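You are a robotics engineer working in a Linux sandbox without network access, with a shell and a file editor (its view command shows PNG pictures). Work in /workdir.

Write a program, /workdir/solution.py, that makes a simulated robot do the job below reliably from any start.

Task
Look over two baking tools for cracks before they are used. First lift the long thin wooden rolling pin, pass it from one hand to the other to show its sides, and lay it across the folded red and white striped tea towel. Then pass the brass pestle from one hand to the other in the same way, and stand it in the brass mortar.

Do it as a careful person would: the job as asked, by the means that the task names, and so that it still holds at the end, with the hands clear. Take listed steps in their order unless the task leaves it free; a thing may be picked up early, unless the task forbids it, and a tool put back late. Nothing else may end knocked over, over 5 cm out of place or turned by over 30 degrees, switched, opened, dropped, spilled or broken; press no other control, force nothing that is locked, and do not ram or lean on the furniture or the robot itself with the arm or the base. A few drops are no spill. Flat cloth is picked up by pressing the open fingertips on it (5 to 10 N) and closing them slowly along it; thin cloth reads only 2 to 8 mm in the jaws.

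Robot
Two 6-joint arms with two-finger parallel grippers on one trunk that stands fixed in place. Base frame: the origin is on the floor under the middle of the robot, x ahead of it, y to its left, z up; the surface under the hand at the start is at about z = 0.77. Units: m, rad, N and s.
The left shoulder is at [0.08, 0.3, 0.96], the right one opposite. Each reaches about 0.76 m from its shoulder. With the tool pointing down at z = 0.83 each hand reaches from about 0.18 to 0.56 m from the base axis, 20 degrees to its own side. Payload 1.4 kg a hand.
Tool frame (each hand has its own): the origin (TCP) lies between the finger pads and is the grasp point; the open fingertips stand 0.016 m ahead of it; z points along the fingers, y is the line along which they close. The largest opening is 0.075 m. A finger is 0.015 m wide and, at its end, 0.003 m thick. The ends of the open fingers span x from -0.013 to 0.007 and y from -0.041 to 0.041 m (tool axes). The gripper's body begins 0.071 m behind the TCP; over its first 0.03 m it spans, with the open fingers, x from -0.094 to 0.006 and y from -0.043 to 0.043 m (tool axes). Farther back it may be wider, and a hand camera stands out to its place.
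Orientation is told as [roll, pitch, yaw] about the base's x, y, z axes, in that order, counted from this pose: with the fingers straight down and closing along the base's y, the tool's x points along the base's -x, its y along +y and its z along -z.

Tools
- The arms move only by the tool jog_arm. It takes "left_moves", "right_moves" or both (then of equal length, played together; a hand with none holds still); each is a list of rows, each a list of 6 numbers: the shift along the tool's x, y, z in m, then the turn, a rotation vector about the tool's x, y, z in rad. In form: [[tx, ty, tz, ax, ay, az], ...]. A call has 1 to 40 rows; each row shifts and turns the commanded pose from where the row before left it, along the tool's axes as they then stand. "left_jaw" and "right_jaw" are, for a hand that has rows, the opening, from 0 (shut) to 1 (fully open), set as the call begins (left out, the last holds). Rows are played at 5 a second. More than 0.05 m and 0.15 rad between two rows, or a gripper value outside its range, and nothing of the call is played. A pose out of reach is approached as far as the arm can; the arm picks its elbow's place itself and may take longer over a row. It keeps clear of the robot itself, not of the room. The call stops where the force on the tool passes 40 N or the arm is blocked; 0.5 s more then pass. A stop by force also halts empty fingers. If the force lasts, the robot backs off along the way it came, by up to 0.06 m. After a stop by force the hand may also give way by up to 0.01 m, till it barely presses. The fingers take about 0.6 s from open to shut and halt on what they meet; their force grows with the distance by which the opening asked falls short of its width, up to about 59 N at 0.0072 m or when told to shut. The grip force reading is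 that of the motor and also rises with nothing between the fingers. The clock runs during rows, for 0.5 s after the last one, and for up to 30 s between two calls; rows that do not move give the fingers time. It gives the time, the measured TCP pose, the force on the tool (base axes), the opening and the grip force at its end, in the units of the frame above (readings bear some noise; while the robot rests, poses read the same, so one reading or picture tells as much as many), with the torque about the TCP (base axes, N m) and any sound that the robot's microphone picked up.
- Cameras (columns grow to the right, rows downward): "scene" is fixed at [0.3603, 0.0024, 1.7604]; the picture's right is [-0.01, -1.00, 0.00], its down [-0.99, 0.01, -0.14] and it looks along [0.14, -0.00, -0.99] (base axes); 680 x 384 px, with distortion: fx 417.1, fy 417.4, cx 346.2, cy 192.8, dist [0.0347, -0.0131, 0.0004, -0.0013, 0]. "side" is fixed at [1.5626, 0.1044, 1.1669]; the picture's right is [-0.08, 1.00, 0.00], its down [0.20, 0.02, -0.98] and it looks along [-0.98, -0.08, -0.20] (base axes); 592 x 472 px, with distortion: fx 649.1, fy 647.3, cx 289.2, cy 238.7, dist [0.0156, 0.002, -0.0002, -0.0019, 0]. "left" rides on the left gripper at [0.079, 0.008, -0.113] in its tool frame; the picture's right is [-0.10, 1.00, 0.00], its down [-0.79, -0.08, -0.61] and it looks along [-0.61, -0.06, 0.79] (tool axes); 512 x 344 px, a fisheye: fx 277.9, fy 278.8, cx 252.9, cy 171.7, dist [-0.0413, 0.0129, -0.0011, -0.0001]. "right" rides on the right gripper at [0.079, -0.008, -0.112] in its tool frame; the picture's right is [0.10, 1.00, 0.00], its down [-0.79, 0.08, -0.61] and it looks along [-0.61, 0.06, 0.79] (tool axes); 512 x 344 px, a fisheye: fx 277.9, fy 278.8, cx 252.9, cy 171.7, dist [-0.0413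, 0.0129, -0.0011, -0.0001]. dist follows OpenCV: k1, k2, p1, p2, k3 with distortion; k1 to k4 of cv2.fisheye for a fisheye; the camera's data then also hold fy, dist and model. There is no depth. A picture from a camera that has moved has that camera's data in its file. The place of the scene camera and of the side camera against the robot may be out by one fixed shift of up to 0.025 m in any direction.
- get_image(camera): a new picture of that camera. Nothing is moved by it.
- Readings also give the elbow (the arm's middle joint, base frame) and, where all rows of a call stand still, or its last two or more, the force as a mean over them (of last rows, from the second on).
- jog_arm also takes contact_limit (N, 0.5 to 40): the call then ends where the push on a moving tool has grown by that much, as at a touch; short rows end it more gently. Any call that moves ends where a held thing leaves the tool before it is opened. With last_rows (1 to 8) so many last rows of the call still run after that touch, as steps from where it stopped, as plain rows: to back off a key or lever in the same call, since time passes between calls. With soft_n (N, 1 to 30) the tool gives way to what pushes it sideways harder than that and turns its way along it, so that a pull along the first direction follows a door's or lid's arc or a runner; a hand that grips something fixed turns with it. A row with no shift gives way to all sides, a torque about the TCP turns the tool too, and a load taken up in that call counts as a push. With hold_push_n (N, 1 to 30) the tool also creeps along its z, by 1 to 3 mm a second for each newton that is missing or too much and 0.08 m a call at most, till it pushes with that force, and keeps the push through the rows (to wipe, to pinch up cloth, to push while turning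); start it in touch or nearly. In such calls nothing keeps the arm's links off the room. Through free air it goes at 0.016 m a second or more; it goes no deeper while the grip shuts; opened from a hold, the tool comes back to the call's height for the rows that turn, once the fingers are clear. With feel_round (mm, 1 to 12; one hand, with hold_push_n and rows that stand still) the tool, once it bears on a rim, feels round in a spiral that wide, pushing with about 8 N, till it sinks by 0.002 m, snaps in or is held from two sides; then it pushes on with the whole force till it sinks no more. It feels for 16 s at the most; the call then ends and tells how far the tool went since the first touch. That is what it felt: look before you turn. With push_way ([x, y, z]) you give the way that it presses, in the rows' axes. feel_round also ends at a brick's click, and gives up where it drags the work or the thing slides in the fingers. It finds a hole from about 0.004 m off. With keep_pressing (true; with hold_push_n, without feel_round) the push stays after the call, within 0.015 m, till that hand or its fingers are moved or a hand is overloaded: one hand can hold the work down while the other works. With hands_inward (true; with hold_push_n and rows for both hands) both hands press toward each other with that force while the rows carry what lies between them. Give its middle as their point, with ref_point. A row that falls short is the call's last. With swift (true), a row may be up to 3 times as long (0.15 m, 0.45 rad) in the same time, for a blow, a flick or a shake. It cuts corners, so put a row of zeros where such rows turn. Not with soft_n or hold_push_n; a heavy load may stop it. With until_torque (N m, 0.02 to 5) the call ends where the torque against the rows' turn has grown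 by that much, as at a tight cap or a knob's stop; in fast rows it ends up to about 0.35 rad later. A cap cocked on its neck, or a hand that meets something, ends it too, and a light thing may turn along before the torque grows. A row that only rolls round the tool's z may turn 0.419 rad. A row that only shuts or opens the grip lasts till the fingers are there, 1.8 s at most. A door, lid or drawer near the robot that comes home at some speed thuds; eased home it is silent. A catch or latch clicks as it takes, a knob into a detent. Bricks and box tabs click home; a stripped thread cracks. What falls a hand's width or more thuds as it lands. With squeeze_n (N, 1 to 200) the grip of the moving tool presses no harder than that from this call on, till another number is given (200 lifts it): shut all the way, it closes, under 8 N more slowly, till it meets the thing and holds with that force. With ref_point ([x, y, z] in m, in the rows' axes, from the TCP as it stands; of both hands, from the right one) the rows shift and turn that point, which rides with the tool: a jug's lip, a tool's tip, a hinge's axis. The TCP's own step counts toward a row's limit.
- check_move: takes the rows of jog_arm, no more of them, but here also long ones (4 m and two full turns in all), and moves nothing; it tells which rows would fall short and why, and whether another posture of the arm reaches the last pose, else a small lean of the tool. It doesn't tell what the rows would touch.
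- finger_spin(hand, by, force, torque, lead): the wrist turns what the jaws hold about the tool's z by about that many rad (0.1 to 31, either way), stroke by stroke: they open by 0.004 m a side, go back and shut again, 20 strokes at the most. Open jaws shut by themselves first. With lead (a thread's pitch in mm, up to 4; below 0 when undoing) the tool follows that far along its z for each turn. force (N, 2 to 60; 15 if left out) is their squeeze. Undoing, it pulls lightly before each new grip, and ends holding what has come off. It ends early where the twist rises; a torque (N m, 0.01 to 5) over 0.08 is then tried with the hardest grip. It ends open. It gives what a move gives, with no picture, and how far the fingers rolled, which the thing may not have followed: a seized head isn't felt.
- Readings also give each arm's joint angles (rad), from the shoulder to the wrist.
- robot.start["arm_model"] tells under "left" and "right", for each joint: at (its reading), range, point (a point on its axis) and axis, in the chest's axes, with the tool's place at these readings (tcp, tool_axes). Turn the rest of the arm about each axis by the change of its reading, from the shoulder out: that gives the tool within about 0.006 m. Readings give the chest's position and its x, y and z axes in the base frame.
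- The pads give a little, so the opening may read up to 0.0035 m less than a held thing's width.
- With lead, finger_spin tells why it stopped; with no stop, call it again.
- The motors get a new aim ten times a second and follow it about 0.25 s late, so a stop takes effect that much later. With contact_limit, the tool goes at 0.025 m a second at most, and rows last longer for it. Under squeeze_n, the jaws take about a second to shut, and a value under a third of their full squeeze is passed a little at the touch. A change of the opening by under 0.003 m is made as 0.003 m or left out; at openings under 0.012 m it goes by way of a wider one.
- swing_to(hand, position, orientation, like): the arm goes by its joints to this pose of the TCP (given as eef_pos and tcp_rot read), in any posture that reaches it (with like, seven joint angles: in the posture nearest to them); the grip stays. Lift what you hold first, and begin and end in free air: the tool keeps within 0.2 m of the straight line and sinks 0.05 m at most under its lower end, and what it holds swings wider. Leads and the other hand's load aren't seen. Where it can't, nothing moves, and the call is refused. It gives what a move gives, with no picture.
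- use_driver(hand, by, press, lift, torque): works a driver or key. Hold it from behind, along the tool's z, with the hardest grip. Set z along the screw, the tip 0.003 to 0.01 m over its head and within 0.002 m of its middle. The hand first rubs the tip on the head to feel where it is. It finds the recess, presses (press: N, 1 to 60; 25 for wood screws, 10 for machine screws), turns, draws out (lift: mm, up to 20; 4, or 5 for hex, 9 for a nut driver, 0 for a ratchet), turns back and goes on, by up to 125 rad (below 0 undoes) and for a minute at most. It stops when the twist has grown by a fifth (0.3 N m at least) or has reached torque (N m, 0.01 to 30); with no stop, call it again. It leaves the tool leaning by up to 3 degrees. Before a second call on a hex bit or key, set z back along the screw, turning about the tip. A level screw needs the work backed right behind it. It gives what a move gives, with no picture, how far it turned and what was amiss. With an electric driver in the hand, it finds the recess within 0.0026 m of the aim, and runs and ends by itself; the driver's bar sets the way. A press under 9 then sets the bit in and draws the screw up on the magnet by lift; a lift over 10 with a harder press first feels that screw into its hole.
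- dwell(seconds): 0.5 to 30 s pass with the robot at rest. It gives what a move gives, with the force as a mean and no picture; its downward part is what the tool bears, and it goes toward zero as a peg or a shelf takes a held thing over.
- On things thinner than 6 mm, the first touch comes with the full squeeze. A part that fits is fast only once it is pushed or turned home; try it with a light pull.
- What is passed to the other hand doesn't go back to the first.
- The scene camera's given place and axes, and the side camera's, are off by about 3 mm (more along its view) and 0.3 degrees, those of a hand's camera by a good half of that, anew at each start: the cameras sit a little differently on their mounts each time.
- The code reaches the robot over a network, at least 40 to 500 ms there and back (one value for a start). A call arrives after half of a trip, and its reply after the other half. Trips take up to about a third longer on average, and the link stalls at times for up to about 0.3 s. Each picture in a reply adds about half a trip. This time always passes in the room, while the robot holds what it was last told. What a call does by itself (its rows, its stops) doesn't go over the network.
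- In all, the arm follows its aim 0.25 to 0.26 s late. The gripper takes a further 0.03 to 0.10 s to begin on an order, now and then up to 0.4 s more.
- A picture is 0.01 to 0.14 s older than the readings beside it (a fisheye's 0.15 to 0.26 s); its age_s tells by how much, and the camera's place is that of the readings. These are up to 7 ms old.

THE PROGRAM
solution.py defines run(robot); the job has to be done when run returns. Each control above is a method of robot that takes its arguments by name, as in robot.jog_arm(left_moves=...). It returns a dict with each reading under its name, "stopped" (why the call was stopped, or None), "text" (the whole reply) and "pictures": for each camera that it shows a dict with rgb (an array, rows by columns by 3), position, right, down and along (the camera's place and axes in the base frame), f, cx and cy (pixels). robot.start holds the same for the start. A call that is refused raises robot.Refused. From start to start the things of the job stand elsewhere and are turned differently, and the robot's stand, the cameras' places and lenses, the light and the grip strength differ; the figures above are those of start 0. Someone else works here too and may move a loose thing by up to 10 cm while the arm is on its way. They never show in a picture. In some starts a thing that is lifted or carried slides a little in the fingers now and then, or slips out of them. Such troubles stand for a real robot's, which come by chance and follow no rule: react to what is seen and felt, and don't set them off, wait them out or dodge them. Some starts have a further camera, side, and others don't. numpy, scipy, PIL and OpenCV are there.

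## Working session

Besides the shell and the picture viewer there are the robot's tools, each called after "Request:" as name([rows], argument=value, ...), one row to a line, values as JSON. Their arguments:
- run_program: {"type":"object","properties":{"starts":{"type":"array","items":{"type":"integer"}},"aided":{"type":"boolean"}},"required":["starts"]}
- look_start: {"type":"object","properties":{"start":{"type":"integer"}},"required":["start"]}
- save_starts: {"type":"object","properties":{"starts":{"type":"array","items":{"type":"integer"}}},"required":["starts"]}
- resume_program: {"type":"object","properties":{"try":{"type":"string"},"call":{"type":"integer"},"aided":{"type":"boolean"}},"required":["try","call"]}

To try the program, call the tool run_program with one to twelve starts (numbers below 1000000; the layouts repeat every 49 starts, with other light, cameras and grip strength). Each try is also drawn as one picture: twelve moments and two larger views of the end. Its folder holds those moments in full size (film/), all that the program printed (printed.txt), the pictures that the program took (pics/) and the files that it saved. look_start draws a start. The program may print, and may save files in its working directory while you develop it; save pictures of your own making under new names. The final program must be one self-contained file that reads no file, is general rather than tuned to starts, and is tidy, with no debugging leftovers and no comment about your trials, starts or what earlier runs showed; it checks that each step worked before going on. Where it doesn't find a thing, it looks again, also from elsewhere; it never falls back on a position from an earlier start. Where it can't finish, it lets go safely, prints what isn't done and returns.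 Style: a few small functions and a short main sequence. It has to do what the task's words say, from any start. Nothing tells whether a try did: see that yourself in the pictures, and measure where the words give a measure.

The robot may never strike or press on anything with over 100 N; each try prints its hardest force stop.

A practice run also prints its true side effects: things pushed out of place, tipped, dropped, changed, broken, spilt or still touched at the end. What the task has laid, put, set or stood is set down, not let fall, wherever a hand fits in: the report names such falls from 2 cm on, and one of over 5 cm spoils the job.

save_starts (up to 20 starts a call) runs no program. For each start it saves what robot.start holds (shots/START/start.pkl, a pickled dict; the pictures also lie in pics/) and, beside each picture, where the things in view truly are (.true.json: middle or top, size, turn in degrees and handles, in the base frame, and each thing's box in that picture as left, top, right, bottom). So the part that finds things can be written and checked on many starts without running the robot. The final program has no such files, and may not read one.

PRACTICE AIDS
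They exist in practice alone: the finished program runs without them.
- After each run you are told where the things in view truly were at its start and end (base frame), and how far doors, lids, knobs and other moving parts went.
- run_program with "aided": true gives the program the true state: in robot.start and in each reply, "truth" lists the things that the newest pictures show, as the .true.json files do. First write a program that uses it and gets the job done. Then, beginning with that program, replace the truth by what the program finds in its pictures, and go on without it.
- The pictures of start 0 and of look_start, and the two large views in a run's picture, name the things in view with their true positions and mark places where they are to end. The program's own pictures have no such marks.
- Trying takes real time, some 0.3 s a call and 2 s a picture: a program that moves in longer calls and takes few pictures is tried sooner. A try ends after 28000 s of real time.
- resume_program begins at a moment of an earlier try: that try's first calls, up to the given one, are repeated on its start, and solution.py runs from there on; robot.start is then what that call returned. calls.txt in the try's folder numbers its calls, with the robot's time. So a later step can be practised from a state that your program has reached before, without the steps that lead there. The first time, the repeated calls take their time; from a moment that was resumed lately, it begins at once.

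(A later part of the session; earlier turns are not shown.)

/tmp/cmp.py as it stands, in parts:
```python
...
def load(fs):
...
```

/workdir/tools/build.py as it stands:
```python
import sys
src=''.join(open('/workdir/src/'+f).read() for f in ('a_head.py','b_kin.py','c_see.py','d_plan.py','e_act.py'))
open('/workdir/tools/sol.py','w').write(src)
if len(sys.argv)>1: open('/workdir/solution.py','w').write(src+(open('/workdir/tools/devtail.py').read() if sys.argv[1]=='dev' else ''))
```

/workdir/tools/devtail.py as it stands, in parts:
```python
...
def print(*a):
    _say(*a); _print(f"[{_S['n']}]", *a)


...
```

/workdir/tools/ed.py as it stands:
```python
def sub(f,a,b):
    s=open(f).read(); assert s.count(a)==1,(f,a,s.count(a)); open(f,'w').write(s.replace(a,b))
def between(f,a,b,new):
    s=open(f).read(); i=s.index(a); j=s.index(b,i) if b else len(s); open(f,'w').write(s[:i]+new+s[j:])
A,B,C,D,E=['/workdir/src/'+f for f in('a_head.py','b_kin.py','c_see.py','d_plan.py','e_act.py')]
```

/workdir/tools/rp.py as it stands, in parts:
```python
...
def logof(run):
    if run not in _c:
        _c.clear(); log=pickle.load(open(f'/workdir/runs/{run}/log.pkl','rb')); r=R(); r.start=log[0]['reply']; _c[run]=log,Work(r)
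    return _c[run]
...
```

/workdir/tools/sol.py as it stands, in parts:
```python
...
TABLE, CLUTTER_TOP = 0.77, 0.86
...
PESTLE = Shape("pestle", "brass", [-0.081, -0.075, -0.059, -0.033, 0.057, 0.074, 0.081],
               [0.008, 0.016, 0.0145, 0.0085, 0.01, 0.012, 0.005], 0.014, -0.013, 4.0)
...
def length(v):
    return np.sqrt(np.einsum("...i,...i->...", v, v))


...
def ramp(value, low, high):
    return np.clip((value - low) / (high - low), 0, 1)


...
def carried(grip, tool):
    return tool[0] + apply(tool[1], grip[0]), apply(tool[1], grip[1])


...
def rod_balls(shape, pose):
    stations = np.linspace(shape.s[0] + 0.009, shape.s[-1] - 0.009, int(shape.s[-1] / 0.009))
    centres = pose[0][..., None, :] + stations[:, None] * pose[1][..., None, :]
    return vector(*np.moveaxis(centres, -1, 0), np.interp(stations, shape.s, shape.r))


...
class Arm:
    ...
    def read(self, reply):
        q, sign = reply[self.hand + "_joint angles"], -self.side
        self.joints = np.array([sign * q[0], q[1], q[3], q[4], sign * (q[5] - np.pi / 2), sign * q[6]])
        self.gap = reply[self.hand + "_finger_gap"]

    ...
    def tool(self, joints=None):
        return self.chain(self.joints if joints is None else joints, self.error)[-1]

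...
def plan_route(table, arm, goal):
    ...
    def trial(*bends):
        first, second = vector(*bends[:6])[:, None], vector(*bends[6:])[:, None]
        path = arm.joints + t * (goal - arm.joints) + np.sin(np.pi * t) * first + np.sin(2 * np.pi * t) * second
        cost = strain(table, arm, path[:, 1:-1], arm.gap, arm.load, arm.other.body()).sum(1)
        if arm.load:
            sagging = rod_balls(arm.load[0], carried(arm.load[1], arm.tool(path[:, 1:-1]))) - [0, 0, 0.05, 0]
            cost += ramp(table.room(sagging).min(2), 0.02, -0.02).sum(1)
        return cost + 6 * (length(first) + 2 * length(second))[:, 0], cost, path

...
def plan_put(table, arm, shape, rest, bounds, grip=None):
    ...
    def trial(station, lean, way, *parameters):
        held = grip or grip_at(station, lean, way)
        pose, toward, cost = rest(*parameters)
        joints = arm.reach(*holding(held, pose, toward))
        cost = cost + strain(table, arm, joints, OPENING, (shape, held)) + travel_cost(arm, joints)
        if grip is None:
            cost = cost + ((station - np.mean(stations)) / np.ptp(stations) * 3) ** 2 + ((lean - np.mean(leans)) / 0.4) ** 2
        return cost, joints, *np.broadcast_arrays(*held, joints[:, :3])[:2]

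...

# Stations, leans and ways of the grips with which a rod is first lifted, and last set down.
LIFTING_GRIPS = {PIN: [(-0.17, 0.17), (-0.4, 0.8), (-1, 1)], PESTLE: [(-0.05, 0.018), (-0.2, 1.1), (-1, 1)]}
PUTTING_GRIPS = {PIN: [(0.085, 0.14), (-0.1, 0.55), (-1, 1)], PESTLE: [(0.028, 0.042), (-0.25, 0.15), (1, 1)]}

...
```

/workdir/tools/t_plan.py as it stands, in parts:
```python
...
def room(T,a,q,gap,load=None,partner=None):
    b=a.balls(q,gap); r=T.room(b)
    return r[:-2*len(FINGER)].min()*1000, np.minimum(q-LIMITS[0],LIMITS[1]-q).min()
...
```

```bash
cd /workdir; export OMP_NUM_THREADS=1; cp -r src src_018; python tools/build.py; (python tools/t_plan.py $(seq 0 24) > /tmp/o1.txt &  python tools/t_plan.py $(seq 25 48) > /tmp/o2.txt; wait); cat /tmp/o1.txt /tmp/o2.txt > /tmp/plan_old.txt
PYTHONPATH=tools python - <<'E'
from ed import *
sub(D,"""            cost = cost + ((station - np.mean(stations)) / np.ptp(stations) * 3) ** 2 + ((lean - np.mean(leans)) / 0.4) ** 2
""","""            cost += ((station - np.mean(stations)) / np.ptp(stations) * 3) ** 2 + ((np.sign(way) * lean - np.mean(leans)) / 0.15) ** 2
""")
sub(D,"PIN: [(0.085, 0.14), (-0.1, 0.55), (-1, 1)], PESTLE: [(0.028, 0.042), (-0.25, 0.15), (1, 1)]","PIN: [(0.085, 0.14), (-0.35, 0.55), (-1, 1)], PESTLE: [(0.028, 0.042), (-0.3, 0.1), (1, 1)]")
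sub(D,"""# Stations, leans and ways of the grips with which a rod is first lifted, and last set down.
""","""# Stations, leans and ways of the grips with which a rod is first lifted, and last set down. A rod
# that is held off its balance has to lie nearly square in the pads, or it swings.
""")
sub(D,"""            sagging = rod_balls(arm.load[0], carried(arm.load[1], arm.tool(path[:, 1:-1]))) - [0, 0, 0.05, 0]
            cost += ramp(table.room(sagging).min(2), 0.02, -0.02).sum(1)
""","""            tool = arm.tool(path[:, 1:-1])
            rod = rod_balls(arm.load[0], carried(arm.load[1], tool))
            rod[..., 2] = np.maximum(rod[..., 2] - 0.7 * length(rod[..., :3] - tool[0][..., None, :]), TABLE + 0.05)
            cost += ramp(table.room(rod).min(2), 0.02, -0.02).sum(1)
""")
E
python tools/build.py; (python tools/t_plan.py $(seq 0 24) > /tmp/o1.txt &  python tools/t_plan.py $(seq 25 48) > /tmp/o2.txt; wait); cat /tmp/o1.txt /tmp/o2.txt > /tmp/plan_new.txt; grep rol /tmp/plan_new.txt | cut -c1-210
```

```text
 0 rol take 4/4 goal 16/14 l | st-2 ln17 w1 r63 sl0.41 | st114 ln5 w1 r68 sl0.27 | meet [ 0.48 -0.04  0.9 ] [ 0.42 -0.82  0.39] gap48 sl0.27,0.97 | put[0.   0.   0.02][-0.73  0.68  0.  ] 4s
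 1 rol take 4/4 goal 22/15 l | st-2 ln16 w1 r42 sl0.29 | st120 ln-4 w-1 r56 sl0.55 | meet [ 0.46 -0.2   0.9 ] [-0.97 -0.12 -0.2 ] gap33 sl0.27,0.60 | put[-0.   -0.    0.02][-0.55 -0.83  0.  ] 3s
 2 rol take 4/4 goal 28/15 l | st-3 ln17 w1 r55 sl0.65 | st119 ln8 w1 r42 sl0.29 | meet [ 0.42 -0.17  0.9 ] [0.87 0.27 0.41] gap46 sl0.79,0.53 | put[-0.    0.    0.02][-0.13  0.99  0.  ] 3s
 3 rol take 5/4 goal 21/14 l | st-6 ln23 w1 r36 sl0.11 | st112 ln6 w1 r59 sl0.33 | meet [ 0.45 -0.15  0.9 ] [0.97 0.   0.25] gap46 sl0.44,0.62 | put[-0.    0.    0.02][-0.68  0.74  0.  ] 3s
 4 rol take 4/4 goal 27/18 l | st-0 ln15 w-1 r33 sl0.26 | st131 ln9 w-1 r38 sl0.10 | meet [ 0.59 -0.1   0.9 ] [-0.96 -0.21 -0.17] gap37 sl0.28,0.72 | put[-0.   -0.    0.02][-0.97 -0.23 -0.  ] 3s
 5 rol take 4/4 goal 23/14 l | st-1 ln14 w1 r38 sl0.11 | st112 ln5 w1 r57 sl0.58 | meet [ 0.49 -0.15  0.9 ] [ 0.62 -0.66  0.42] gap39 sl0.12,1.19 | put[-0.   -0.    0.02][-0.28  0.96  0.  ] 4s
 6 rol take 4/6 goal 23/14 l | st-6 ln22 w1 r41 sl0.12 | st115 ln7 w1 r40 sl0.37 | meet [ 0.47 -0.17  0.91] [ 0.73 -0.66  0.18] gap55 sl0.13,1.03 | put[-0.   -0.    0.02][0.4  0.92 0.  ] 3s
 7 rol take 4/4 goal 22/14 l | st-2 ln16 w1 r46 sl1.07 | st113 ln7 w1 r42 sl0.34 | meet [ 0.43 -0.15  0.9 ] [ 0.9  -0.18  0.39] gap43 sl0.91,0.83 | put[-0.    0.    0.02][-0.45  0.89  0.  ] 3s
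 8 rol take 4/4 goal 26/16 l | st-3 ln17 w1 r61 sl0.39 | st118 ln1 w1 r71 sl0.18 | meet [ 0.42 -0.17  0.9 ] [ 0.6  -0.74  0.3 ] gap53 sl0.28,0.95 | put[0.   0.01 0.02][-0.72  0.7   0.  ] 4s
 9 rol take 4/4 goal 26/14 l | st-0 ln12 w-1 r38 sl0.16 | st112 ln6 w1 r57 sl0.27 | meet [ 0.42 -0.2   0.91] [0.55 0.7  0.45] gap32 sl0.43,0.56 | put[ 0.   -0.    0.02][-0.65  0.76  0.  ] 3s
10 rol take 4/4 goal 25/14 l | st-0 ln14 w-1 r41 sl0.22 | st115 ln6 w1 r55 sl0.56 | meet [ 0.39 -0.19  0.93] [0.41 0.79 0.47] gap31 sl0.41,0.57 | put[-0.    0.    0.02][0.02 1.   0.  ] 4s
11 rol take 4/4 goal 32/14 l | st-3 ln11 w-1 r50 sl0.23 | st113 ln7 w1 r50 sl0.51 | meet [ 0.41 -0.18  0.91] [0.17 0.92 0.34] gap30 sl0.67,0.51 | put[-0.   -0.    0.02][0.26 0.97 0.  ] 4s
12 rol take 4/4 goal 18/14 l | st-4 ln10 w-1 r66 sl0.22 | st114 ln6 w1 r71 sl0.34 | meet [ 0.47 -0.04  0.9 ] [-0.62  0.72 -0.31] gap36 sl0.22,0.50 | put[-0.   -0.    0.02][-0.68  0.74  0.  ] 2s
13 rol take 4/4 goal 25/27 r | st-1 ln16 w1 r63 sl0.27 | st139 ln16 w-1 r39 sl0.11 | meet [0.48 0.   0.9 ] [-0.67  0.67 -0.31] gap39 sl0.28,0.50 | put[-0.01  0.    0.02][-1.   0.1 -0. ] 2s
14 rol take 5/4 goal 22/26 r | st-3 ln18 w1 r47 sl0.56 | st119 ln-0 w1 r34 sl0.10 | meet [0.52 0.04 0.9 ] [0.94 0.27 0.22] gap55 sl0.32,0.41 | put[-0.01  0.    0.02][-0.83 -0.56 -0.  ] 2s
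15 rol take 4/4 goal 25/15 l | st-3 ln18 w1 r40 sl0.12 | st119 ln-4 w-1 r69 sl0.76 | meet [ 0.45 -0.2   0.9 ] [-0.9  -0.38 -0.2 ] gap32 sl0.27,0.58 | put[-0.   -0.    0.02][-0.96 -0.28  0.  ] 3s
16 rol take 4/4 goal 19/14 l | st-2 ln18 w1 r58 sl0.35 | st117 ln6 w1 r66 sl0.28 | meet [ 0.5  -0.11  0.9 ] [ 0.61 -0.69  0.38] gap50 sl0.15,1.23 | put[ 0.   -0.    0.02][-0.64  0.77  0.  ] 3s
17 rol take 5/4 goal inf/15 l | st-13 ln33 w1 r33 sl0.11 | st119 ln-4 w-1 r44 sl0.27 | meet [ 0.49 -0.02  0.91] [ 0.71 -0.7  -0.06] gap35 sl0.11,0.37 | put[-0.    0.    0.02][-0.99  0.11  0.  ] 2s
18 rol take 5/5 goal 19/14 l | st-12 ln25 w1 r42 sl0.27 | st116 ln6 w1 r59 sl0.67 | meet [ 0.47 -0.17  0.9 ] [ 0.78 -0.57  0.24] gap49 sl0.14,0.94 | put[-0.   -0.    0.02][-0.02  1.    0.  ] 3s
19 rol take 4/4 goal 35/14 l | st-3 ln11 w-1 r52 sl0.23 | st120 ln7 w1 r67 sl0.38 | meet [ 0.42 -0.19  0.92] [-0.19  0.94  0.28] gap32 sl0.13,0.57 | put[-0.    0.    0.02][-0.4   0.92  0.  ] 3s
20 rol take 4/4 goal 23/15 l | st-2 ln17 w1 r55 sl0.71 | st122 ln-4 w-1 r67 sl0.77 | meet [ 0.43 -0.2   0.9 ] [-0.89 -0.41 -0.2 ] gap34 sl0.27,0.59 | put[-0.   -0.    0.02][-0.81  0.59  0.  ] 3s
21 rol take 4/4 goal 31/15 l | st-3 ln18 w1 r62 sl0.85 | st121 ln-3 w-1 r42 sl0.22 | meet [0.5  0.08 0.91] [ 0.92 -0.38 -0.08] gap35 sl0.29,0.45 | put[-0.   -0.    0.02][-0.96 -0.29  0.  ] 2s
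22 rol take 4/4 goal 27/15 l | st-2 ln17 w1 r48 sl0.56 | st118 ln4 w1 r70 sl0.22 | meet [ 0.44 -0.09  0.9 ] [ 0.96 -0.03  0.28] gap46 sl0.50,0.51 | put[0.   0.   0.02][-0.65  0.76  0.  ] 3s
23 rol take 4/4 goal 25/14 l | st-1 ln15 w1 r58 sl0.26 | st114 ln6 w1 r53 sl0.58 | meet [ 0.39 -0.15  0.9 ] [ 0.56 -0.78  0.29] gap42 sl0.28,0.89 | put[0.   0.   0.02][0.28 0.96 0.  ] 3s
24 rol take 4/4 goal inf/17 l | st-2 ln17 w1 r51 sl0.35 | st125 ln7 w1 r46 sl0.32 | meet [ 0.41 -0.2   0.9 ] [ 0.62 -0.68  0.4 ] gap53 sl0.20,0.96 | put[-0.    0.    0.02][-0.22  0.98  0.  ] 3s
25 rol take 4/4 goal 22/15 l | st-1 ln13 w-1 r56 sl0.24 | st118 ln-5 w-1 r52 sl0.84 | meet [ 0.46 -0.2   0.9 ] [-0.92 -0.03 -0.39] gap31 sl0.79,0.44 | put[-0.    0.    0.02][-1.   -0.09  0.  ] 4s
26 rol take 4/4 goal 23/15 l | st-3 ln18 w1 r56 sl0.75 | st121 ln-3 w-1 r46 sl0.30 | meet [ 0.49 -0.2   0.9 ] [-0.87 -0.45 -0.2 ] gap36 sl0.27,0.56 | put[-0.   -0.    0.02][-0.96 -0.27  0.  ] 3s
27 rol take 5/5 goal 30/15 l | st-7 ln24 w1 r36 sl0.11 | st117 ln6 w1 r52 sl0.47 | meet [ 0.45 -0.17  0.9 ] [ 0.99 -0.07  0.12] gap51 sl0.19,0.55 | put[-0.    0.    0.02][-0.41  0.91  0.  ] 4s
28 rol take 4/5 goal 21/15 l | st-2 ln17 w1 r58 sl0.76 | st113 ln6 w1 r49 sl0.51 | meet [ 0.43 -0.2   0.9 ] [0.92 0.07 0.39] gap42 sl0.50,0.61 | put[-0.    0.    0.02][0.1  0.99 0.  ] 4s
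29 rol take 4/5 goal 18/15 l | st-2 ln18 w1 r55 sl0.73 | st111 ln6 w1 r62 sl0.39 | meet [ 0.42 -0.2   0.9 ] [0.9  0.15 0.41] gap46 sl0.52,0.62 | put[-0.    0.    0.02][-0.74  0.67  0.  ] 5s
30 rol take 4/5 goal 20/14 l | st-2 ln18 w1 r42 sl0.32 | st115 ln5 w1 r71 sl0.29 | meet [ 0.47 -0.12  0.9 ] [ 0.92 -0.04  0.38] gap47 sl0.46,0.45 | put[-0.   -0.    0.02][-0.7   0.71  0.  ] 4s
31 rol take 4/4 goal inf/18 l | st-2 ln12 w-1 r56 sl0.24 | st123 ln5 w1 r45 sl0.35 | meet [ 0.48 -0.08  0.9 ] [-0.71  0.62 -0.34] gap34 sl0.19,0.30 | put[-0.01  0.    0.02][-0.2   0.98  0.  ] 4s
32 rol take 4/4 goal 15/15 l | st-1 ln16 w1 r66 sl0.27 | st111 ln6 w1 r67 sl0.77 | meet [0.44 0.03 0.9 ] [ 0.59 -0.71  0.39] gap43 sl0.66,0.92 | put[-0.   -0.    0.02][ 0.78 -0.63  0.  ] 4s
33 rol take 4/4 goal 37/14 l | st-2 ln17 w1 r53 sl0.42 | st120 ln5 w1 r62 sl0.30 | meet [ 0.43 -0.15  0.9 ] [ 0.48 -0.8   0.36] gap52 sl0.12,0.94 | put[-0.    0.    0.02][-0.45  0.89  0.  ] 4s
34 rol take 5/5 goal inf/14 l | st-7 ln25 w1 r36 sl0.12 | st116 ln7 w1 r59 sl0.65 | meet [ 0.46 -0.2   0.9 ] [ 0.96 -0.17  0.23] gap60 sl0.37,0.53 | put[-0.   -0.    0.02][0.11 0.99 0.  ] 5s
35 rol take 4/4 goal inf/15 l | st-4 ln19 w1 r58 sl0.79 | st121 ln-3 w-1 r42 sl0.29 | meet [ 0.54 -0.18  0.9 ] [-0.88 -0.39 -0.25] gap35 sl0.28,0.56 | put[-0.    0.    0.02][-0.92  0.39  0.  ] 3s
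36 rol take 4/4 goal 25/29 r | st-2 ln17 w1 r59 sl0.77 | st116 ln-5 w1 r32 sl0.09 | meet [0.5  0.04 0.9 ] [0.93 0.24 0.27] gap52 sl0.72,0.33 | put[-0.01 -0.01  0.02][-0.81 -0.59 -0.  ] 3s
37 rol take 4/4 goal 33/15 l | st-4 ln20 w1 r38 sl0.11 | st120 ln-4 w-1 r71 sl0.79 | meet [ 0.48 -0.2   0.9 ] [-0.88 -0.42 -0.22] gap34 sl0.29,0.59 | put[0.   0.   0.02][-0.71  0.71  0.  ] 3s
38 rol take 4/4 goal 33/16 l | st-1 ln12 w-1 r38 sl0.11 | st118 ln5 w1 r50 sl0.23 | meet [ 0.44 -0.2   0.91] [-0.19  0.93  0.32] gap31 sl0.17,0.54 | put[-0.    0.    0.02][-0.66  0.75  0.  ] 3s
39 rol take 4/4 goal 25/15 l | st-3 ln18 w1 r63 sl0.89 | st119 ln3 w1 r71 sl0.39 | meet [ 0.38 -0.13  0.9 ] [ 0.58 -0.78  0.21] gap54 sl0.53,0.85 | put[0.   0.   0.02][-0.57  0.82  0.  ] 3s
40 rol take 4/6 goal 16/15 l | st-5 ln21 w1 r45 sl0.26 | st116 ln6 w1 r67 sl0.25 | meet [ 0.43 -0.08  0.91] [ 0.75 -0.66 -0.01] gap50 sl0.18,1.03 | put[-0.   -0.    0.02][-0.78  0.62  0.  ] 3s
41 rol take 4/4 goal 22/15 l | st-1 ln16 w1 r57 sl0.27 | st114 ln5 w1 r61 sl0.64 | meet [ 0.43 -0.1   0.9 ] [ 0.5  -0.77  0.38] gap43 sl0.29,0.89 | put[-0.    0.    0.02][-0.4   0.92  0.  ] 3s
42 rol take 4/4 goal inf/15 l | st-2 ln17 w1 r46 sl0.38 | st118 ln6 w1 r53 sl0.50 | meet [ 0.49 -0.13  0.9 ] [ 0.69 -0.64  0.35] gap50 sl0.13,1.20 | put[-0.    0.    0.02][-0.31  0.95  0.  ] 2s
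43 rol take 4/4 goal 34/15 l | st-3 ln19 w1 r55 sl0.70 | st120 ln-5 w-1 r47 sl0.38 | meet [ 0.52 -0.17  0.9 ] [-0.93 -0.3  -0.19] gap33 sl0.27,0.62 | put[-0.   -0.    0.02][-0.58 -0.82  0.  ] 3s
44 rol take 4/4 goal 29/15 l | st-3 ln18 w1 r57 sl0.75 | st106 ln7 w1 r50 sl0.42 | meet [ 0.41 -0.11  0.9 ] [ 0.57 -0.78  0.27] gap41 sl0.40,0.90 | put[-0.   -0.    0.02][-0.4   0.92  0.  ] 3s
45 rol take 4/4 goal 19/15 l | st-2 ln17 w1 r49 sl0.58 | st114 ln4 w1 r46 sl0.27 | meet [ 0.42 -0.19  0.91] [0.91 0.03 0.41] gap42 sl0.57,0.65 | put[-0.   -0.    0.02][-0.75  0.66  0.  ] 3s
46 rol take 4/4 goal 23/15 l | st-2 ln17 w1 r64 sl0.84 | st117 ln-4 w-1 r61 sl0.61 | meet [ 0.48 -0.01  0.9 ] [ 0.98 -0.17  0.05] gap32 sl0.73,0.33 | put[-0.   -0.    0.02][-0.96  0.29  0.  ] 3s
47 rol take 4/4 goal 23/15 l | st-1 ln15 w1 r52 sl0.26 | st112 ln7 w1 r45 sl0.36 | meet [ 0.44 -0.14  0.9 ] [ 0.56 -0.76  0.34] gap40 sl0.21,0.94 | put[-0.    0.    0.02][0.26 0.96 0.  ] 3s
48 rol take 5/4 goal 40/15 l | st-14 ln32 w1 r35 sl0.11 | st112 ln6 w1 r50 sl0.41 | meet [ 0.37 -0.2   0.91] [ 0.81 -0.54 -0.21] gap57 sl0.23,0.89 | put[-0.    0.    0.02][0.43 0.9  0.  ] 3s
```

```bash
cd /workdir; export OMP_NUM_THREADS=1; grep -c TROUBLE /tmp/plan_old.txt /tmp/plan_new.txt; grep pes /tmp/plan_new.txt | cut -c1-130 | head -50;  grep -v "plan_route\|register\|fit " runs/016_start1006/dev.txt | cut -c1-220 | sed -n '/\[ 7[0-9] /,$p' | head -70
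```

```text
/tmp/plan_old.txt:0
/tmp/plan_new.txt:0
 0 pes take 4/inf goal 2/2 l | st-20 ln43 w1 r27 sl0.11 | st35 ln-6 w1 r40 sl0.82 | meet [ 0.49 -0.04  0.9 ] [ 0.55 -0.82 -0.16] g
 1 pes take 6/inf goal inf/2 l | st-24 ln46 w1 r20 sl0.10 | st35 ln-6 w1 r33 sl0.52 | meet [0.65 0.06 0.9 ] [ 0.52 -0.85  0.06] ga
 2 pes take 4/inf goal 2/2 l | st-19 ln31 w1 r38 sl0.23 | st35 ln-6 w1 r34 sl0.78 | meet [ 0.39 -0.12  0.9 ] [ 0.51 -0.86  0.02] g
 3 pes take 7/inf goal 21/2 l | st-25 ln46 w1 r19 sl0.09 | st35 ln-7 w1 r25 sl0.81 | meet [ 0.6  -0.02  0.9 ] [ 0.57 -0.82  0.09] 
 4 pes take 4/4 goal 2/2 r | st-19 ln29 w1 r53 sl0.66 | st35 ln-7 w1 r33 sl0.49 | meet [0.35 0.19 0.9 ] [ 0.94  0.35 -0.01] gap21 
 5 pes take 4/inf goal 23/2 l | st-20 ln40 w1 r34 sl0.11 | st35 ln-6 w1 r34 sl0.59 | meet [ 0.6  -0.05  0.9 ] [ 0.62 -0.78  0.07] 
 6 pes take 5/inf goal 4/8 l | st-21 ln44 w1 r23 sl0.10 | st36 ln2 w1 r17 sl0.08 | meet [0.64 0.05 0.9 ] [ 0.54 -0.83  0.08] gap32
 7 pes take 3/24 goal 1/2 l | st-18 ln27 w1 r66 sl0.88 | st35 ln-6 w1 r32 sl0.41 | meet [0.41 0.12 0.9 ] [ 0.98 -0.14  0.13] gap20
 8 pes take 4/inf goal 2/2 l | st-19 ln30 w1 r43 sl0.42 | st35 ln-6 w1 r34 sl0.54 | meet [ 0.52 -0.04  0.9 ] [ 0.74 -0.67  0.04] g
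 9 pes take 5/inf goal 16/2 l | st-22 ln45 w1 r22 sl0.10 | st35 ln-6 w1 r29 sl0.63 | meet [ 0.41 -0.2   0.9 ] [ 0.62 -0.77 -0.17] 
10 pes take 4/inf goal 2/2 l | st-20 ln41 w1 r31 sl0.11 | st35 ln-6 w1 r40 sl0.33 | meet [0.62 0.04 0.9 ] [ 0.58 -0.81  0.07] gap3
11 pes take 5/inf goal 12/2 l | st-21 ln44 w1 r24 sl0.11 | st35 ln-6 w1 r38 sl0.54 | meet [ 0.6  -0.01  0.9 ] [ 0.59 -0.8   0.08] 
12 pes take 4/inf goal 2/2 l | st-19 ln30 w1 r48 sl0.42 | st35 ln-6 w1 r29 sl0.45 | meet [ 0.54 -0.05  0.9 ] [ 0.67 -0.72  0.16] g
13 pes take 4/4 goal 2/2 r | st-19 ln29 w1 r56 sl0.68 | st35 ln-7 w1 r33 sl0.47 | meet [0.37 0.17 0.9 ] [0.96 0.27 0.08] gap21 sl0
14 pes take 4/4 goal 2/2 r | st-19 ln29 w1 r46 sl0.58 | st35 ln-6 w1 r34 sl0.51 | meet [0.38 0.2  0.9 ] [0.96 0.26 0.06] gap22 sl0
15 pes take 5/inf goal 8/2 l | st-22 ln45 w1 r22 sl0.10 | st35 ln-6 w1 r27 sl0.12 | meet [ 0.59 -0.09  0.9 ] [ 0.57 -0.82  0.07] g
16 pes take 4/inf goal 24/2 l | st-20 ln41 w1 r32 sl0.11 | st35 ln-6 w1 r39 sl0.83 | meet [ 0.54 -0.09  0.9 ] [ 0.62 -0.78  0.04] 
17 pes take 4/8 goal 2/2 l | st-19 ln28 w1 r58 sl0.99 | st35 ln-6 w1 r40 sl0.78 | meet [ 0.5  -0.09  0.9 ] [ 0.92 -0.07  0.4 ] gap
18 pes take 5/inf goal 2/2 l | st-22 ln44 w1 r23 sl0.10 | st35 ln-6 w1 r39 sl0.80 | meet [ 0.55 -0.13  0.9 ] [ 0.63 -0.77  0.12] g
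19 pes take 4/inf goal 2/2 l | st-20 ln38 w1 r34 sl0.11 | st35 ln-8 w1 r27 sl0.27 | meet [ 0.61 -0.02  0.9 ] [ 0.68 -0.73  0.08] g
20 pes take 7/inf goal 2/2 l | st-24 ln46 w1 r20 sl0.09 | st35 ln-6 w1 r39 sl0.79 | meet [ 0.55 -0.1   0.9 ] [ 0.58 -0.81  0.08] g
21 pes take 3/inf goal 2/4 l | st-19 ln28 w1 r64 sl1.16 | st36 ln1 w1 r24 sl0.08 | meet [ 0.51 -0.04  0.9 ] [ 0.95 -0.26  0.18] ga
22 pes take 4/inf goal 9/2 l | st-20 ln39 w1 r31 sl0.11 | st35 ln-6 w1 r39 sl0.71 | meet [ 0.56 -0.09  0.9 ] [ 0.62 -0.78  0.12] g
23 pes take 4/inf goal 2/2 l | st-20 ln38 w1 r32 sl0.11 | st35 ln-6 w1 r39 sl0.85 | meet [0.58 0.02 0.9 ] [ 0.55 -0.82  0.14] gap2
24 pes take 5/inf goal inf/2 l | st-21 ln44 w1 r24 sl0.11 | st35 ln-6 w1 r32 sl0.80 | meet [ 0.44 -0.2   0.9 ] [ 0.81 -0.57 -0.13]
25 pes take 4/inf goal 2/2 l | st-19 ln33 w1 r39 sl0.26 | st35 ln-8 w1 r26 sl0.28 | meet [ 0.43 -0.1   0.9 ] [ 0.62 -0.78 -0.1 ] g
26 pes take 3/inf goal 2/2 l | st-18 ln28 w1 r58 sl1.09 | st35 ln-6 w1 r34 sl0.30 | meet [0.51 0.01 0.9 ] [ 0.97 -0.21  0.14] gap2
27 pes take 14/inf goal 2/2 l | st-30 ln49 w1 r13 sl0.08 | st35 ln-6 w1 r30 sl0.39 | meet [ 0.42 -0.2   0.9 ] [ 0.53 -0.84 -0.08] 
28 pes take 5/inf goal 2/2 l | st-21 ln44 w1 r24 sl0.11 | st35 ln-6 w1 r38 sl0.48 | meet [0.61 0.03 0.9 ] [ 0.52 -0.85  0.05] gap3
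29 pes take 7/inf goal 2/2 l | st-24 ln46 w1 r19 sl0.10 | st35 ln-6 w1 r40 sl0.73 | meet [ 0.48 -0.05  0.9 ] [ 0.5  -0.87  0.02] g
30 pes take 5/inf goal 2/2 l | st-22 ln45 w1 r22 sl0.10 | st35 ln-6 w1 r38 sl0.71 | meet [ 0.52 -0.11  0.9 ] [ 0.48 -0.88  0.04] g
31 pes take 4/inf goal 2/2 l | st-19 ln35 w1 r33 sl0.12 | st35 ln-6 w1 r39 sl0.76 | meet [ 0.56 -0.01  0.9 ] [ 0.66 -0.74  0.1 ] g
32 pes take 3/inf goal 2/2 l | st-19 ln30 w1 r46 sl0.55 | st35 ln-6 w1 r40 sl0.81 | meet [ 0.48 -0.04  0.9 ] [ 0.84 -0.55 -0.  ] g
33 pes take 4/inf goal 20/2 l | st-19 ln38 w1 r33 sl0.11 | st35 ln-7 w1 r25 sl0.29 | meet [ 0.52 -0.13  0.9 ] [ 0.66 -0.75  0.06] 
34 pes take 14/inf goal 2/2 l | st-31 ln50 w1 r11 sl0.08 | st35 ln-6 w1 r40 sl0.29 | meet [ 0.65 -0.01  0.9 ] [ 0.43 -0.83  0.36] 
35 pes take 4/9 goal 2/2 l | st-19 ln28 w1 r63 sl1.11 | st35 ln-6 w1 r30 sl0.18 | meet [ 0.53 -0.05  0.9 ] [ 0.95 -0.25  0.21] gap
36 pes take 4/4 goal 2/2 r | st-19 ln29 w1 r51 sl0.68 | st35 ln-7 w1 r33 sl0.54 | meet [0.36 0.2  0.9 ] [ 0.95  0.31 -0.02] gap22 
37 pes take 13/inf goal 2/2 l | st-30 ln49 w1 r12 sl0.08 | st35 ln-6 w1 r40 sl0.76 | meet [ 0.52 -0.2   0.9 ] [ 0.68 -0.73 -0.  ] 
38 pes take 4/inf goal 3/2 l | st-20 ln42 w1 r29 sl0.11 | st35 ln-6 w1 r32 sl0.62 | meet [ 0.58 -0.04  0.9 ] [ 0.66 -0.75  0.06] g
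39 pes take 4/inf goal 2/2 l | st-19 ln36 w1 r35 sl0.12 | st35 ln-6 w1 r33 sl0.31 | meet [0.55 0.03 0.9 ] [ 0.62 -0.79 -0.03] gap2
40 pes take 4/inf goal 2/2 l | st-19 ln33 w1 r39 sl0.13 | st35 ln-6 w1 r34 sl0.36 | meet [ 0.58 -0.08  0.9 ] [ 0.61 -0.73  0.3 ] g
41 pes take 4/inf goal 8/2 l | st-19 ln35 w1 r31 sl0.12 | st35 ln-6 w1 r39 sl0.57 | meet [ 0.55 -0.02  0.9 ] [ 0.63 -0.77  0.11] g
42 pes take 5/inf goal 13/2 l | st-22 ln45 w1 r22 sl0.10 | st35 ln-6 w1 r39 sl0.52 | meet [ 0.41 -0.2   0.9 ] [ 0.87 -0.48 -0.09] 
43 pes take 4/7 goal 2/2 l | st-19 ln28 w1 r63 sl1.05 | st35 ln-6 w1 r39 sl0.41 | meet [ 0.52 -0.12  0.9 ] [ 0.96 -0.18  0.23] gap
44 pes take 5/inf goal 2/2 l | st-21 ln44 w1 r24 sl0.10 | st35 ln-7 w1 r25 sl0.62 | meet [ 0.4 -0.2  0.9] [ 0.41 -0.91 -0.04] gap3
45 pes take 4/inf goal 2/2 l | st-20 ln37 w1 r32 sl0.11 | st35 ln-7 w1 r25 sl0.40 | meet [ 0.47 -0.2   0.9 ] [ 0.79 -0.62 -0.02] g
46 pes take 5/inf goal 2/2 l | st-22 ln44 w1 r23 sl0.10 | st35 ln-6 w1 r27 sl0.53 | meet [ 0.52 -0.05  0.9 ] [ 0.42 -0.91  0.03] g
47 pes take 4/inf goal 2/2 l | st-19 ln31 w1 r39 sl0.20 | st35 ln-6 w1 r37 sl0.68 | meet [ 0.36 -0.2   0.9 ] [ 0.69 -0.7  -0.19] g
48 pes take 4/inf goal 7/2 l | st-21 ln44 w1 r24 sl0.11 | st35 ln-6 w1 r37 sl0.56 | meet [ 0.42 -0.18  0.9 ] [ 0.68 -0.7  -0.22] g
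[ 70 163.3] slide right miss[ 0.1 -0.4  2.2][-0.1 -0.5  0.1] F[-9.1 -2.5 -0.3]
[ 71 165.1] clasp right gap20.0 st36 ln-4.4 w1 off[-0.   0.   0.6] pes[523  20 904]h-12 s2.9 err[0.8 1.1 1.9] tilt87
[ 73 169.8] slide left miss[ 0.6  0.7 -1.5][0.3 0.1 0.3] F[ 0.4 -0.7 -2.1]
[ 74 173.6] FAKE mortar [63.  -2.9  0. ]
[ 74 173.6] plan_goal right 38.8 st36 ln-4.4 w1 off[-0.   0.   0.6]
[ 79 186.0] check_grip right gap20.0 st43 ln-4.6 w1 off[ 0.4  2.7 -4.3] pes[751  95 973]h-152 s77.6 err[-0.4  1.6  3.4] tilt12
[ 79 186.0] find mor[717 110 809] err[-0.3  0.7  0.7] tilt0
[ 79 186.0] Trouble: the mortar is no longer where it was
[ 83 191.9] find mor[717 109 809] err[-0.5  0.4  0.7] tilt0
[ 83 191.9] check_grip right gap20.0 st44 ln-4.5 w1 off[ 0.4  2.7 -4.9] pes[750  94 973]h-153 s77.7 err[-1.   0.1  3.6] tilt12
[ 83 191.9] plan_goal right 0.7 st44 ln-4.5 w1 off[ 0.4  2.7 -4.9]
[ 88 204.6] check_grip right gap20.0 st44 ln-4.6 w1 off[ 0.2  3.4 -1.7] pes[713 107 973]h-147 s88.6 err[-0.   1.   1.8] tilt1
[ 88 204.6] find mor[717 109 809] err[0.1 0.1 0.6] tilt0
[ 88 204.6] check_place 0.7 mor[717 109 809] err[0.1 0.1 0.6] tilt0
[ 88 204.6] plan_goal right 0.7 st44 ln-4.6 w1 off[ 0.2  3.4 -1.7]
[ 89 209.3] !!  None
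[ 89 209.3] Trouble: stopped in row 7 (right hand): the arm was blocked; the commanded pose is now the measured one
[ 91 216.0] slide right miss[-1.8 -1.1 17.9][ 2.  -3.1  0.1] F[ 8.1  5.3 -1.8]
[ 94 216.0] find mor[717 109 809] err[ 0.4 -0.3  0.6] tilt0
[ 94 216.0] check_grip right gap20.0 st44 ln-4.5 w1 off[ 0.1  2.8 -1.6] pes[ 677   83 1002]h32 s88.1 err[-0.5  0.6  4.1] tilt2
[ 94 216.0] plan_goal right 0.8 st44 ln-4.5 w1 off[ 0.1  2.8 -1.6]
[ 99 227.3] check_grip right gap19.5 st45 ln14.2 w1 off[-1.8  6.6 -7.4] pes[693  98 992]h30 s76.3 err[ 1.4 -0.2  2.5] tilt15
[ 99 227.3] find mor[717 109 809] err[0.1 0.2 0.5] tilt0
[ 99 227.3] check_place 0.5 mor[717 109 809] err[0.1 0.2 0.5] tilt0
[ 99 227.3] plan_goal right 4.7 st45 ln14.2 w1 off[-1.8  6.6 -7.4]
[104 238.5] check_grip right gap19.2 st45 ln17.2 w1 off[-2.4  3.2 -7.4] pes[ 709  102 1001]h-115 s86.4 err[0.  1.1 4.3] tilt3
[104 238.5] find mor[717 110 809] err[-0.5  0.9  0.7] tilt0
[104 238.5] check_place 1.0 mor[717 110 809] err[-0.5  0.9  0.7] tilt0
[104 238.5] plan_goal right 7.5 st45 ln17.2 w1 off[-2.4  3.2 -7.4]
[108 248.4] slide right miss[ 0.5 -1.4 -6.7][-0.3  0.5 -0.1] F[ 6.   3.1 -3.3]
[109 252.6] !!  None
[109 252.6] Trouble: stopped in row 15 (right hand): the arm was blocked; the commanded pose is now the measured one
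[112 262.7] !!  None
[112 262.7] Trouble: stopped in row 5 (right hand): the arm was blocked; the commanded pose is now the measured one
[114 268.6] slide right miss[-4.9 -3.8 19.7][ 2.2 -3.5  0.1] F[10.2  5.9 -6.6]
[117 268.6] find mor[722 110 809] err[5.  1.1 1.1] tilt0
[117 268.6] check_grip right gap19.2 st48 ln17.7 w1 off[-2.2  2.3 -6.9] pes[ 645   64 1004]h-169 s85.6 err[ 0.6 -0.8  2.6] tilt4
[117 268.6] plan_goal right 6.7 st48 ln17.7 w1 off[-2.2  2.3 -6.9]
[122 279.8] check_grip right gap19.2 st48 ln19.9 w1 off[-2.5  7.8 -6.9] pes[700 101 995]h-138 s86.8 err[0.4 0.3 1.2] tilt3
[122 279.8] find mor[716 110 809] err[-0.9  0.8  0.9] tilt0
[122 279.8] check_place 5.8 mor[716 110 809] err[-0.9  0.8  0.9] tilt0
[122 279.8] plan_goal right 8.2 st48 ln19.9 w1 off[-2.5  7.8 -6.9]
[125 288.2] slide right miss[-0.6 -0.4  5.9][ 0.4 -0.6 -0.1] F[ 0.1  1.9 -3.5]
[129 296.8] slide right miss[-0.6 -0.6 -6.4][-0.4  0.5 -0. ] F[ 9.4  7.  -7. ]
[130 300.4] touch_down miss[ 3.7  2.8 -3.6] F[-9.  -6.7  0.8] right gap19.2 st48 ln19.9 w1 off[-2.5  7.8 -6.9] pes[720 113 864]h-136 s89.6 err[ 4.6  7.5 -1.6] tilt1
[132 300.4] find mor[718 110 809] err[0.8 0.8 1.3] tilt0
[132 300.4] check_place 1.7 mor[718 110 809] err[0.8 0.8 1.3] tilt0
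[134 307.9] slide right miss[-3.1 -0.9 20. ][ 2.4 -3.5  0.2] F[ 7.3  4.5 -2.6]
[139 316.5] find mor[717 109 809] err[-0.2 -0.2  1.3] tilt0 | tea[618 -90 778]h20 s0.0 err[-3.6 -5.   0.5] tilt0 | rol[617 -89 797]h-165 s-0.0 err[-0.4 -0.2  0.4] tilt99 | pes[716 107 865]h-136 s89.6 err[ 1.   0.7 -0.4] 
```

```bash
cd /workdir; export OMP_NUM_THREADS=1; cat > /tmp/p.py <<'E'
import sys; sys.path.insert(0,'/workdir/tools')
from rp import *
log,w=logof(sys.argv[1]); k=int(sys.argv[2])
np.set_printoptions(precision=3,suppress=True)
a=w.arms[k]
for e in log[1:]:
    if e['kind']=='jog' and int(sys.argv[3])<=e['n']<=int(sys.argv[4]) and a.hand+'_moves' in e['args']:
        a.read(e['reply']); a.error=e['err'][k]; r=e['reply']
        print(e['n'],len(e['args'][a.hand+'_moves']),'q',a.joints,'aim-q',e['aim'][k]-a.joints,'tcp',(a.tool()[0]*1000).round(),'d',((a.tool(e['aim'][k])[0]-a.tool()[0])*1000).round(),'F',r[a.hand+'_force'],(r['stopped'] or '')[:30], 'far' if 'as far' in r['text'] else '')
E
python /tmp/p.py 016_start1006 1 70 140
```

```text
70 8 q [ 0.318  0.915  1.269  0.108 -0.937  0.867] aim-q [ 0.004  0.015 -0.01  -0.014  0.003  0.014] tcp [557.  12. 906.] d [ 2.  3. -4.] F [-9.1, -2.5, -0.3]  
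71 5 q [ 0.318  0.918  1.269  0.101 -0.939  0.874] aim-q [ 0.004  0.012 -0.01  -0.007  0.005  0.007] tcp [558.  12. 906.] d [ 1.  3. -3.] F [-3.9, -1.1, 0.9]  
75 34 q [ 0.559  1.258  0.595 -0.492  0.092  0.014] aim-q [ 0.003 -0.011 -0.001 -0.093  0.006 -0.003] tcp [ 747.   90. 1018.] d [-1.  1. 31.] F [2.1, 0.2, -0.7]  
84 27 q [ 0.597  1.115  0.695 -0.257  0.091  0.028] aim-q [ 0.004 -0.015 -0.014 -0.067  0.005  0.007] tcp [ 715.  104. 1018.] d [ 1.  4. 34.] F [-7.2, -5.3, -3.6]  
89 7 q [ 0.595  1.129  0.761 -0.216  0.096  0.03 ] aim-q [ 0.005 -0.064 -0.016 -0.136  0.009  0.001] tcp [709.  98. 966.] d [ 4.  5. 87.] F [-0.6, -1.2, -0.7] stopped in row 7 (right hand): 
91 13 q [ 0.599  0.857  1.014 -0.26   0.098  0.03 ] aim-q [ 0.001 -0.003 -0.075  0.031  0.004  0.002] tcp [ 681.   82. 1046.] d [ 3.  2. 31.] F [8.1, 5.3, -1.8]  
95 22 q [ 0.592  1.059  0.798 -0.368  0.075  0.028] aim-q [-0.003  0.015 -0.043  0.019  0.007  0.004] tcp [ 712.  101. 1035.] d [ 4. -1.  6.] F [-5.1, -1.9, -1.0]  
100 29 q [ 0.586  1.155  0.899 -0.908  0.059  0.016] aim-q [ 0.003 -0.012  0.013 -0.032  0.004  0.008] tcp [ 716.  101. 1046.] d [-3. -0. 10.] F [-6.9, -6.0, -1.0]  
105 10 q [ 0.586  1.164  0.956 -1.014  0.035 -0.01 ] aim-q [ 0.001 -0.02   0.035 -0.034 -0.007 -0.003] tcp [ 710.  100. 1038.] d [-5. -1.  6.] F [1.7, 0.6, -1.6]  
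106 5 q [ 0.588  1.173  0.972 -1.009  0.029 -0.014] aim-q [-0.    -0.025  0.038 -0.024 -0.003  0.   ] tcp [ 709.  102. 1022.] d [-4. -2.  6.] F [1.3, -0.2, -2.0]  
107 5 q [ 0.588  1.176  0.983 -0.993  0.029 -0.012] aim-q [-0.001 -0.029  0.047 -0.017 -0.001  0.001] tcp [ 709.  102. 1011.] d [-4. -3.  2.] F [0.9, 0.6, -1.2]  
108 5 q [ 0.585  1.178  1.009 -0.979  0.031 -0.01 ] aim-q [ 0.001 -0.035  0.041 -0.015 -0.001 -0.   ] tcp [709. 100. 994.] d [-4. -1.  9.] F [6.0, 3.1, -3.3]  
109 15 q [ 0.586  1.6    0.44  -0.899  0.033 -0.014] aim-q [ 0.001 -0.129  0.199 -0.135 -0.002  0.004] tcp [733. 115. 936.] d [-8. -4. 32.] F [-6.0, -4.3, -2.5] stopped in row 15 (right hand) 
111 19 q [ 0.59   1.143  1.11  -1.148  0.035 -0.016] aim-q [ 0.    -0.004 -0.042 -0.005  0.002  0.001] tcp [ 696.   94. 1012.] d [ 1.  1. 23.] F [7.4, 3.3, -5.1]  
112 5 q [ 0.59   1.154  1.119 -1.084  0.035 -0.012] aim-q [ 0.     0.005 -0.065 -0.038  0.003 -0.002] tcp [698.  96. 985.] d [ 3.  1. 36.] F [0.0, -0.3, -1.4] stopped in row 5 (right hand): 
114 16 q [ 0.593  0.843  1.52  -1.246  0.036 -0.014] aim-q [ 0.002 -0.027 -0.03   0.005  0.004  0.001] tcp [ 648.   65. 1052.] d [-1.  1. 30.] F [10.2, 5.9, -6.6]  
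118 20 q [ 0.583  1.147  0.977 -1.028  0.033  0.017] aim-q [-0.004  0.021 -0.036  0.011  0.006  0.005] tcp [ 708.   98. 1043.] d [ 5. -2. -0.] F [-0.5, 0.8, -1.4]  
123 11 q [ 0.588  1.145  1.058 -1.134  0.057  0.   ] aim-q [ 0.    -0.007 -0.012 -0.009  0.003 -0.002] tcp [ 701.   92. 1032.] d [-0. -1. 13.] F [1.1, 0.5, -2.5]  
124 5 q [ 0.588  1.145  1.063 -1.124  0.059 -0.002] aim-q [-0.     0.004 -0.018  0.012  0.    -0.   ] tcp [ 701.   92. 1027.] d [2. 1. 3.] F [-1.7, -0.9, -1.9]  
125 5 q [ 0.588  1.159  1.059 -1.08   0.059 -0.003] aim-q [-0.001  0.003 -0.018 -0.001 -0.001  0.001] tcp [ 704.   94. 1008.] d [1. 0. 7.] F [0.1, 1.9, -3.5]  
126 16 q [ 0.585  1.534  0.56  -1.045  0.056 -0.002] aim-q [-0.    -0.033  0.051 -0.038 -0.002  0.004] tcp [728. 107. 962.] d [-3. -1.  9.] F [-12.4, -6.9, 1.3]  
127 5 q [ 0.585  1.552  0.553 -1.018  0.054 -0.002] aim-q [-0.    -0.053  0.089 -0.057 -0.001  0.004] tcp [729. 108. 946.] d [-4. -2. 11.] F [3.3, 3.0, -3.4]  
128 5 q [ 0.586  1.559  0.604 -1.014  0.054 -0.002] aim-q [-0.001 -0.075  0.094 -0.065 -0.001  0.005] tcp [727. 108. 915.] d [-4. -3. 26.] F [6.4, 3.2, -6.6]  
129 5 q [ 0.585  1.531  0.656 -1.026  0.054 -0.002] aim-q [-0.001 -0.078  0.084 -0.062 -0.001  0.006] tcp [725. 106. 914.] d [-4. -3. 33.] F [9.4, 7.0, -7.0]  
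130 15 q [ 0.586  1.621  0.492 -0.969  0.056  0.   ] aim-q [-0.001 -0.05   0.114 -0.057 -0.002 -0.001] tcp [730. 109. 912.] d [-4. -3. -3.] F [-9.0, -6.7, 0.8]  
133 5 q [ 0.586  1.621  0.466 -0.995  0.056  0.   ] aim-q [-0.001 -0.05   0.14  -0.031 -0.002 -0.001] tcp [729. 109. 931.] d [ -3.  -3. -22.] F [-3.1, -2.5, 0.1]  
134 18 q [ 0.599  1.087  1.319 -1.388  0.066 -0.003] aim-q [ 0.001 -0.009  0.023  0.056  0.003 -0.002] tcp [ 668.   78. 1013.] d [  1.   1. -17.] F [7.3, 4.5, -2.6]  
136 24 q [-0.539 -0.211  2.147  0.941 -0.44  -0.998] aim-q [ 0.04   0.022 -0.111  0.122  0.067  0.021] tcp [ 313. -392.  950.] d [-2. -0. 21.] F [1.8, -0.2, 1.8]  
```

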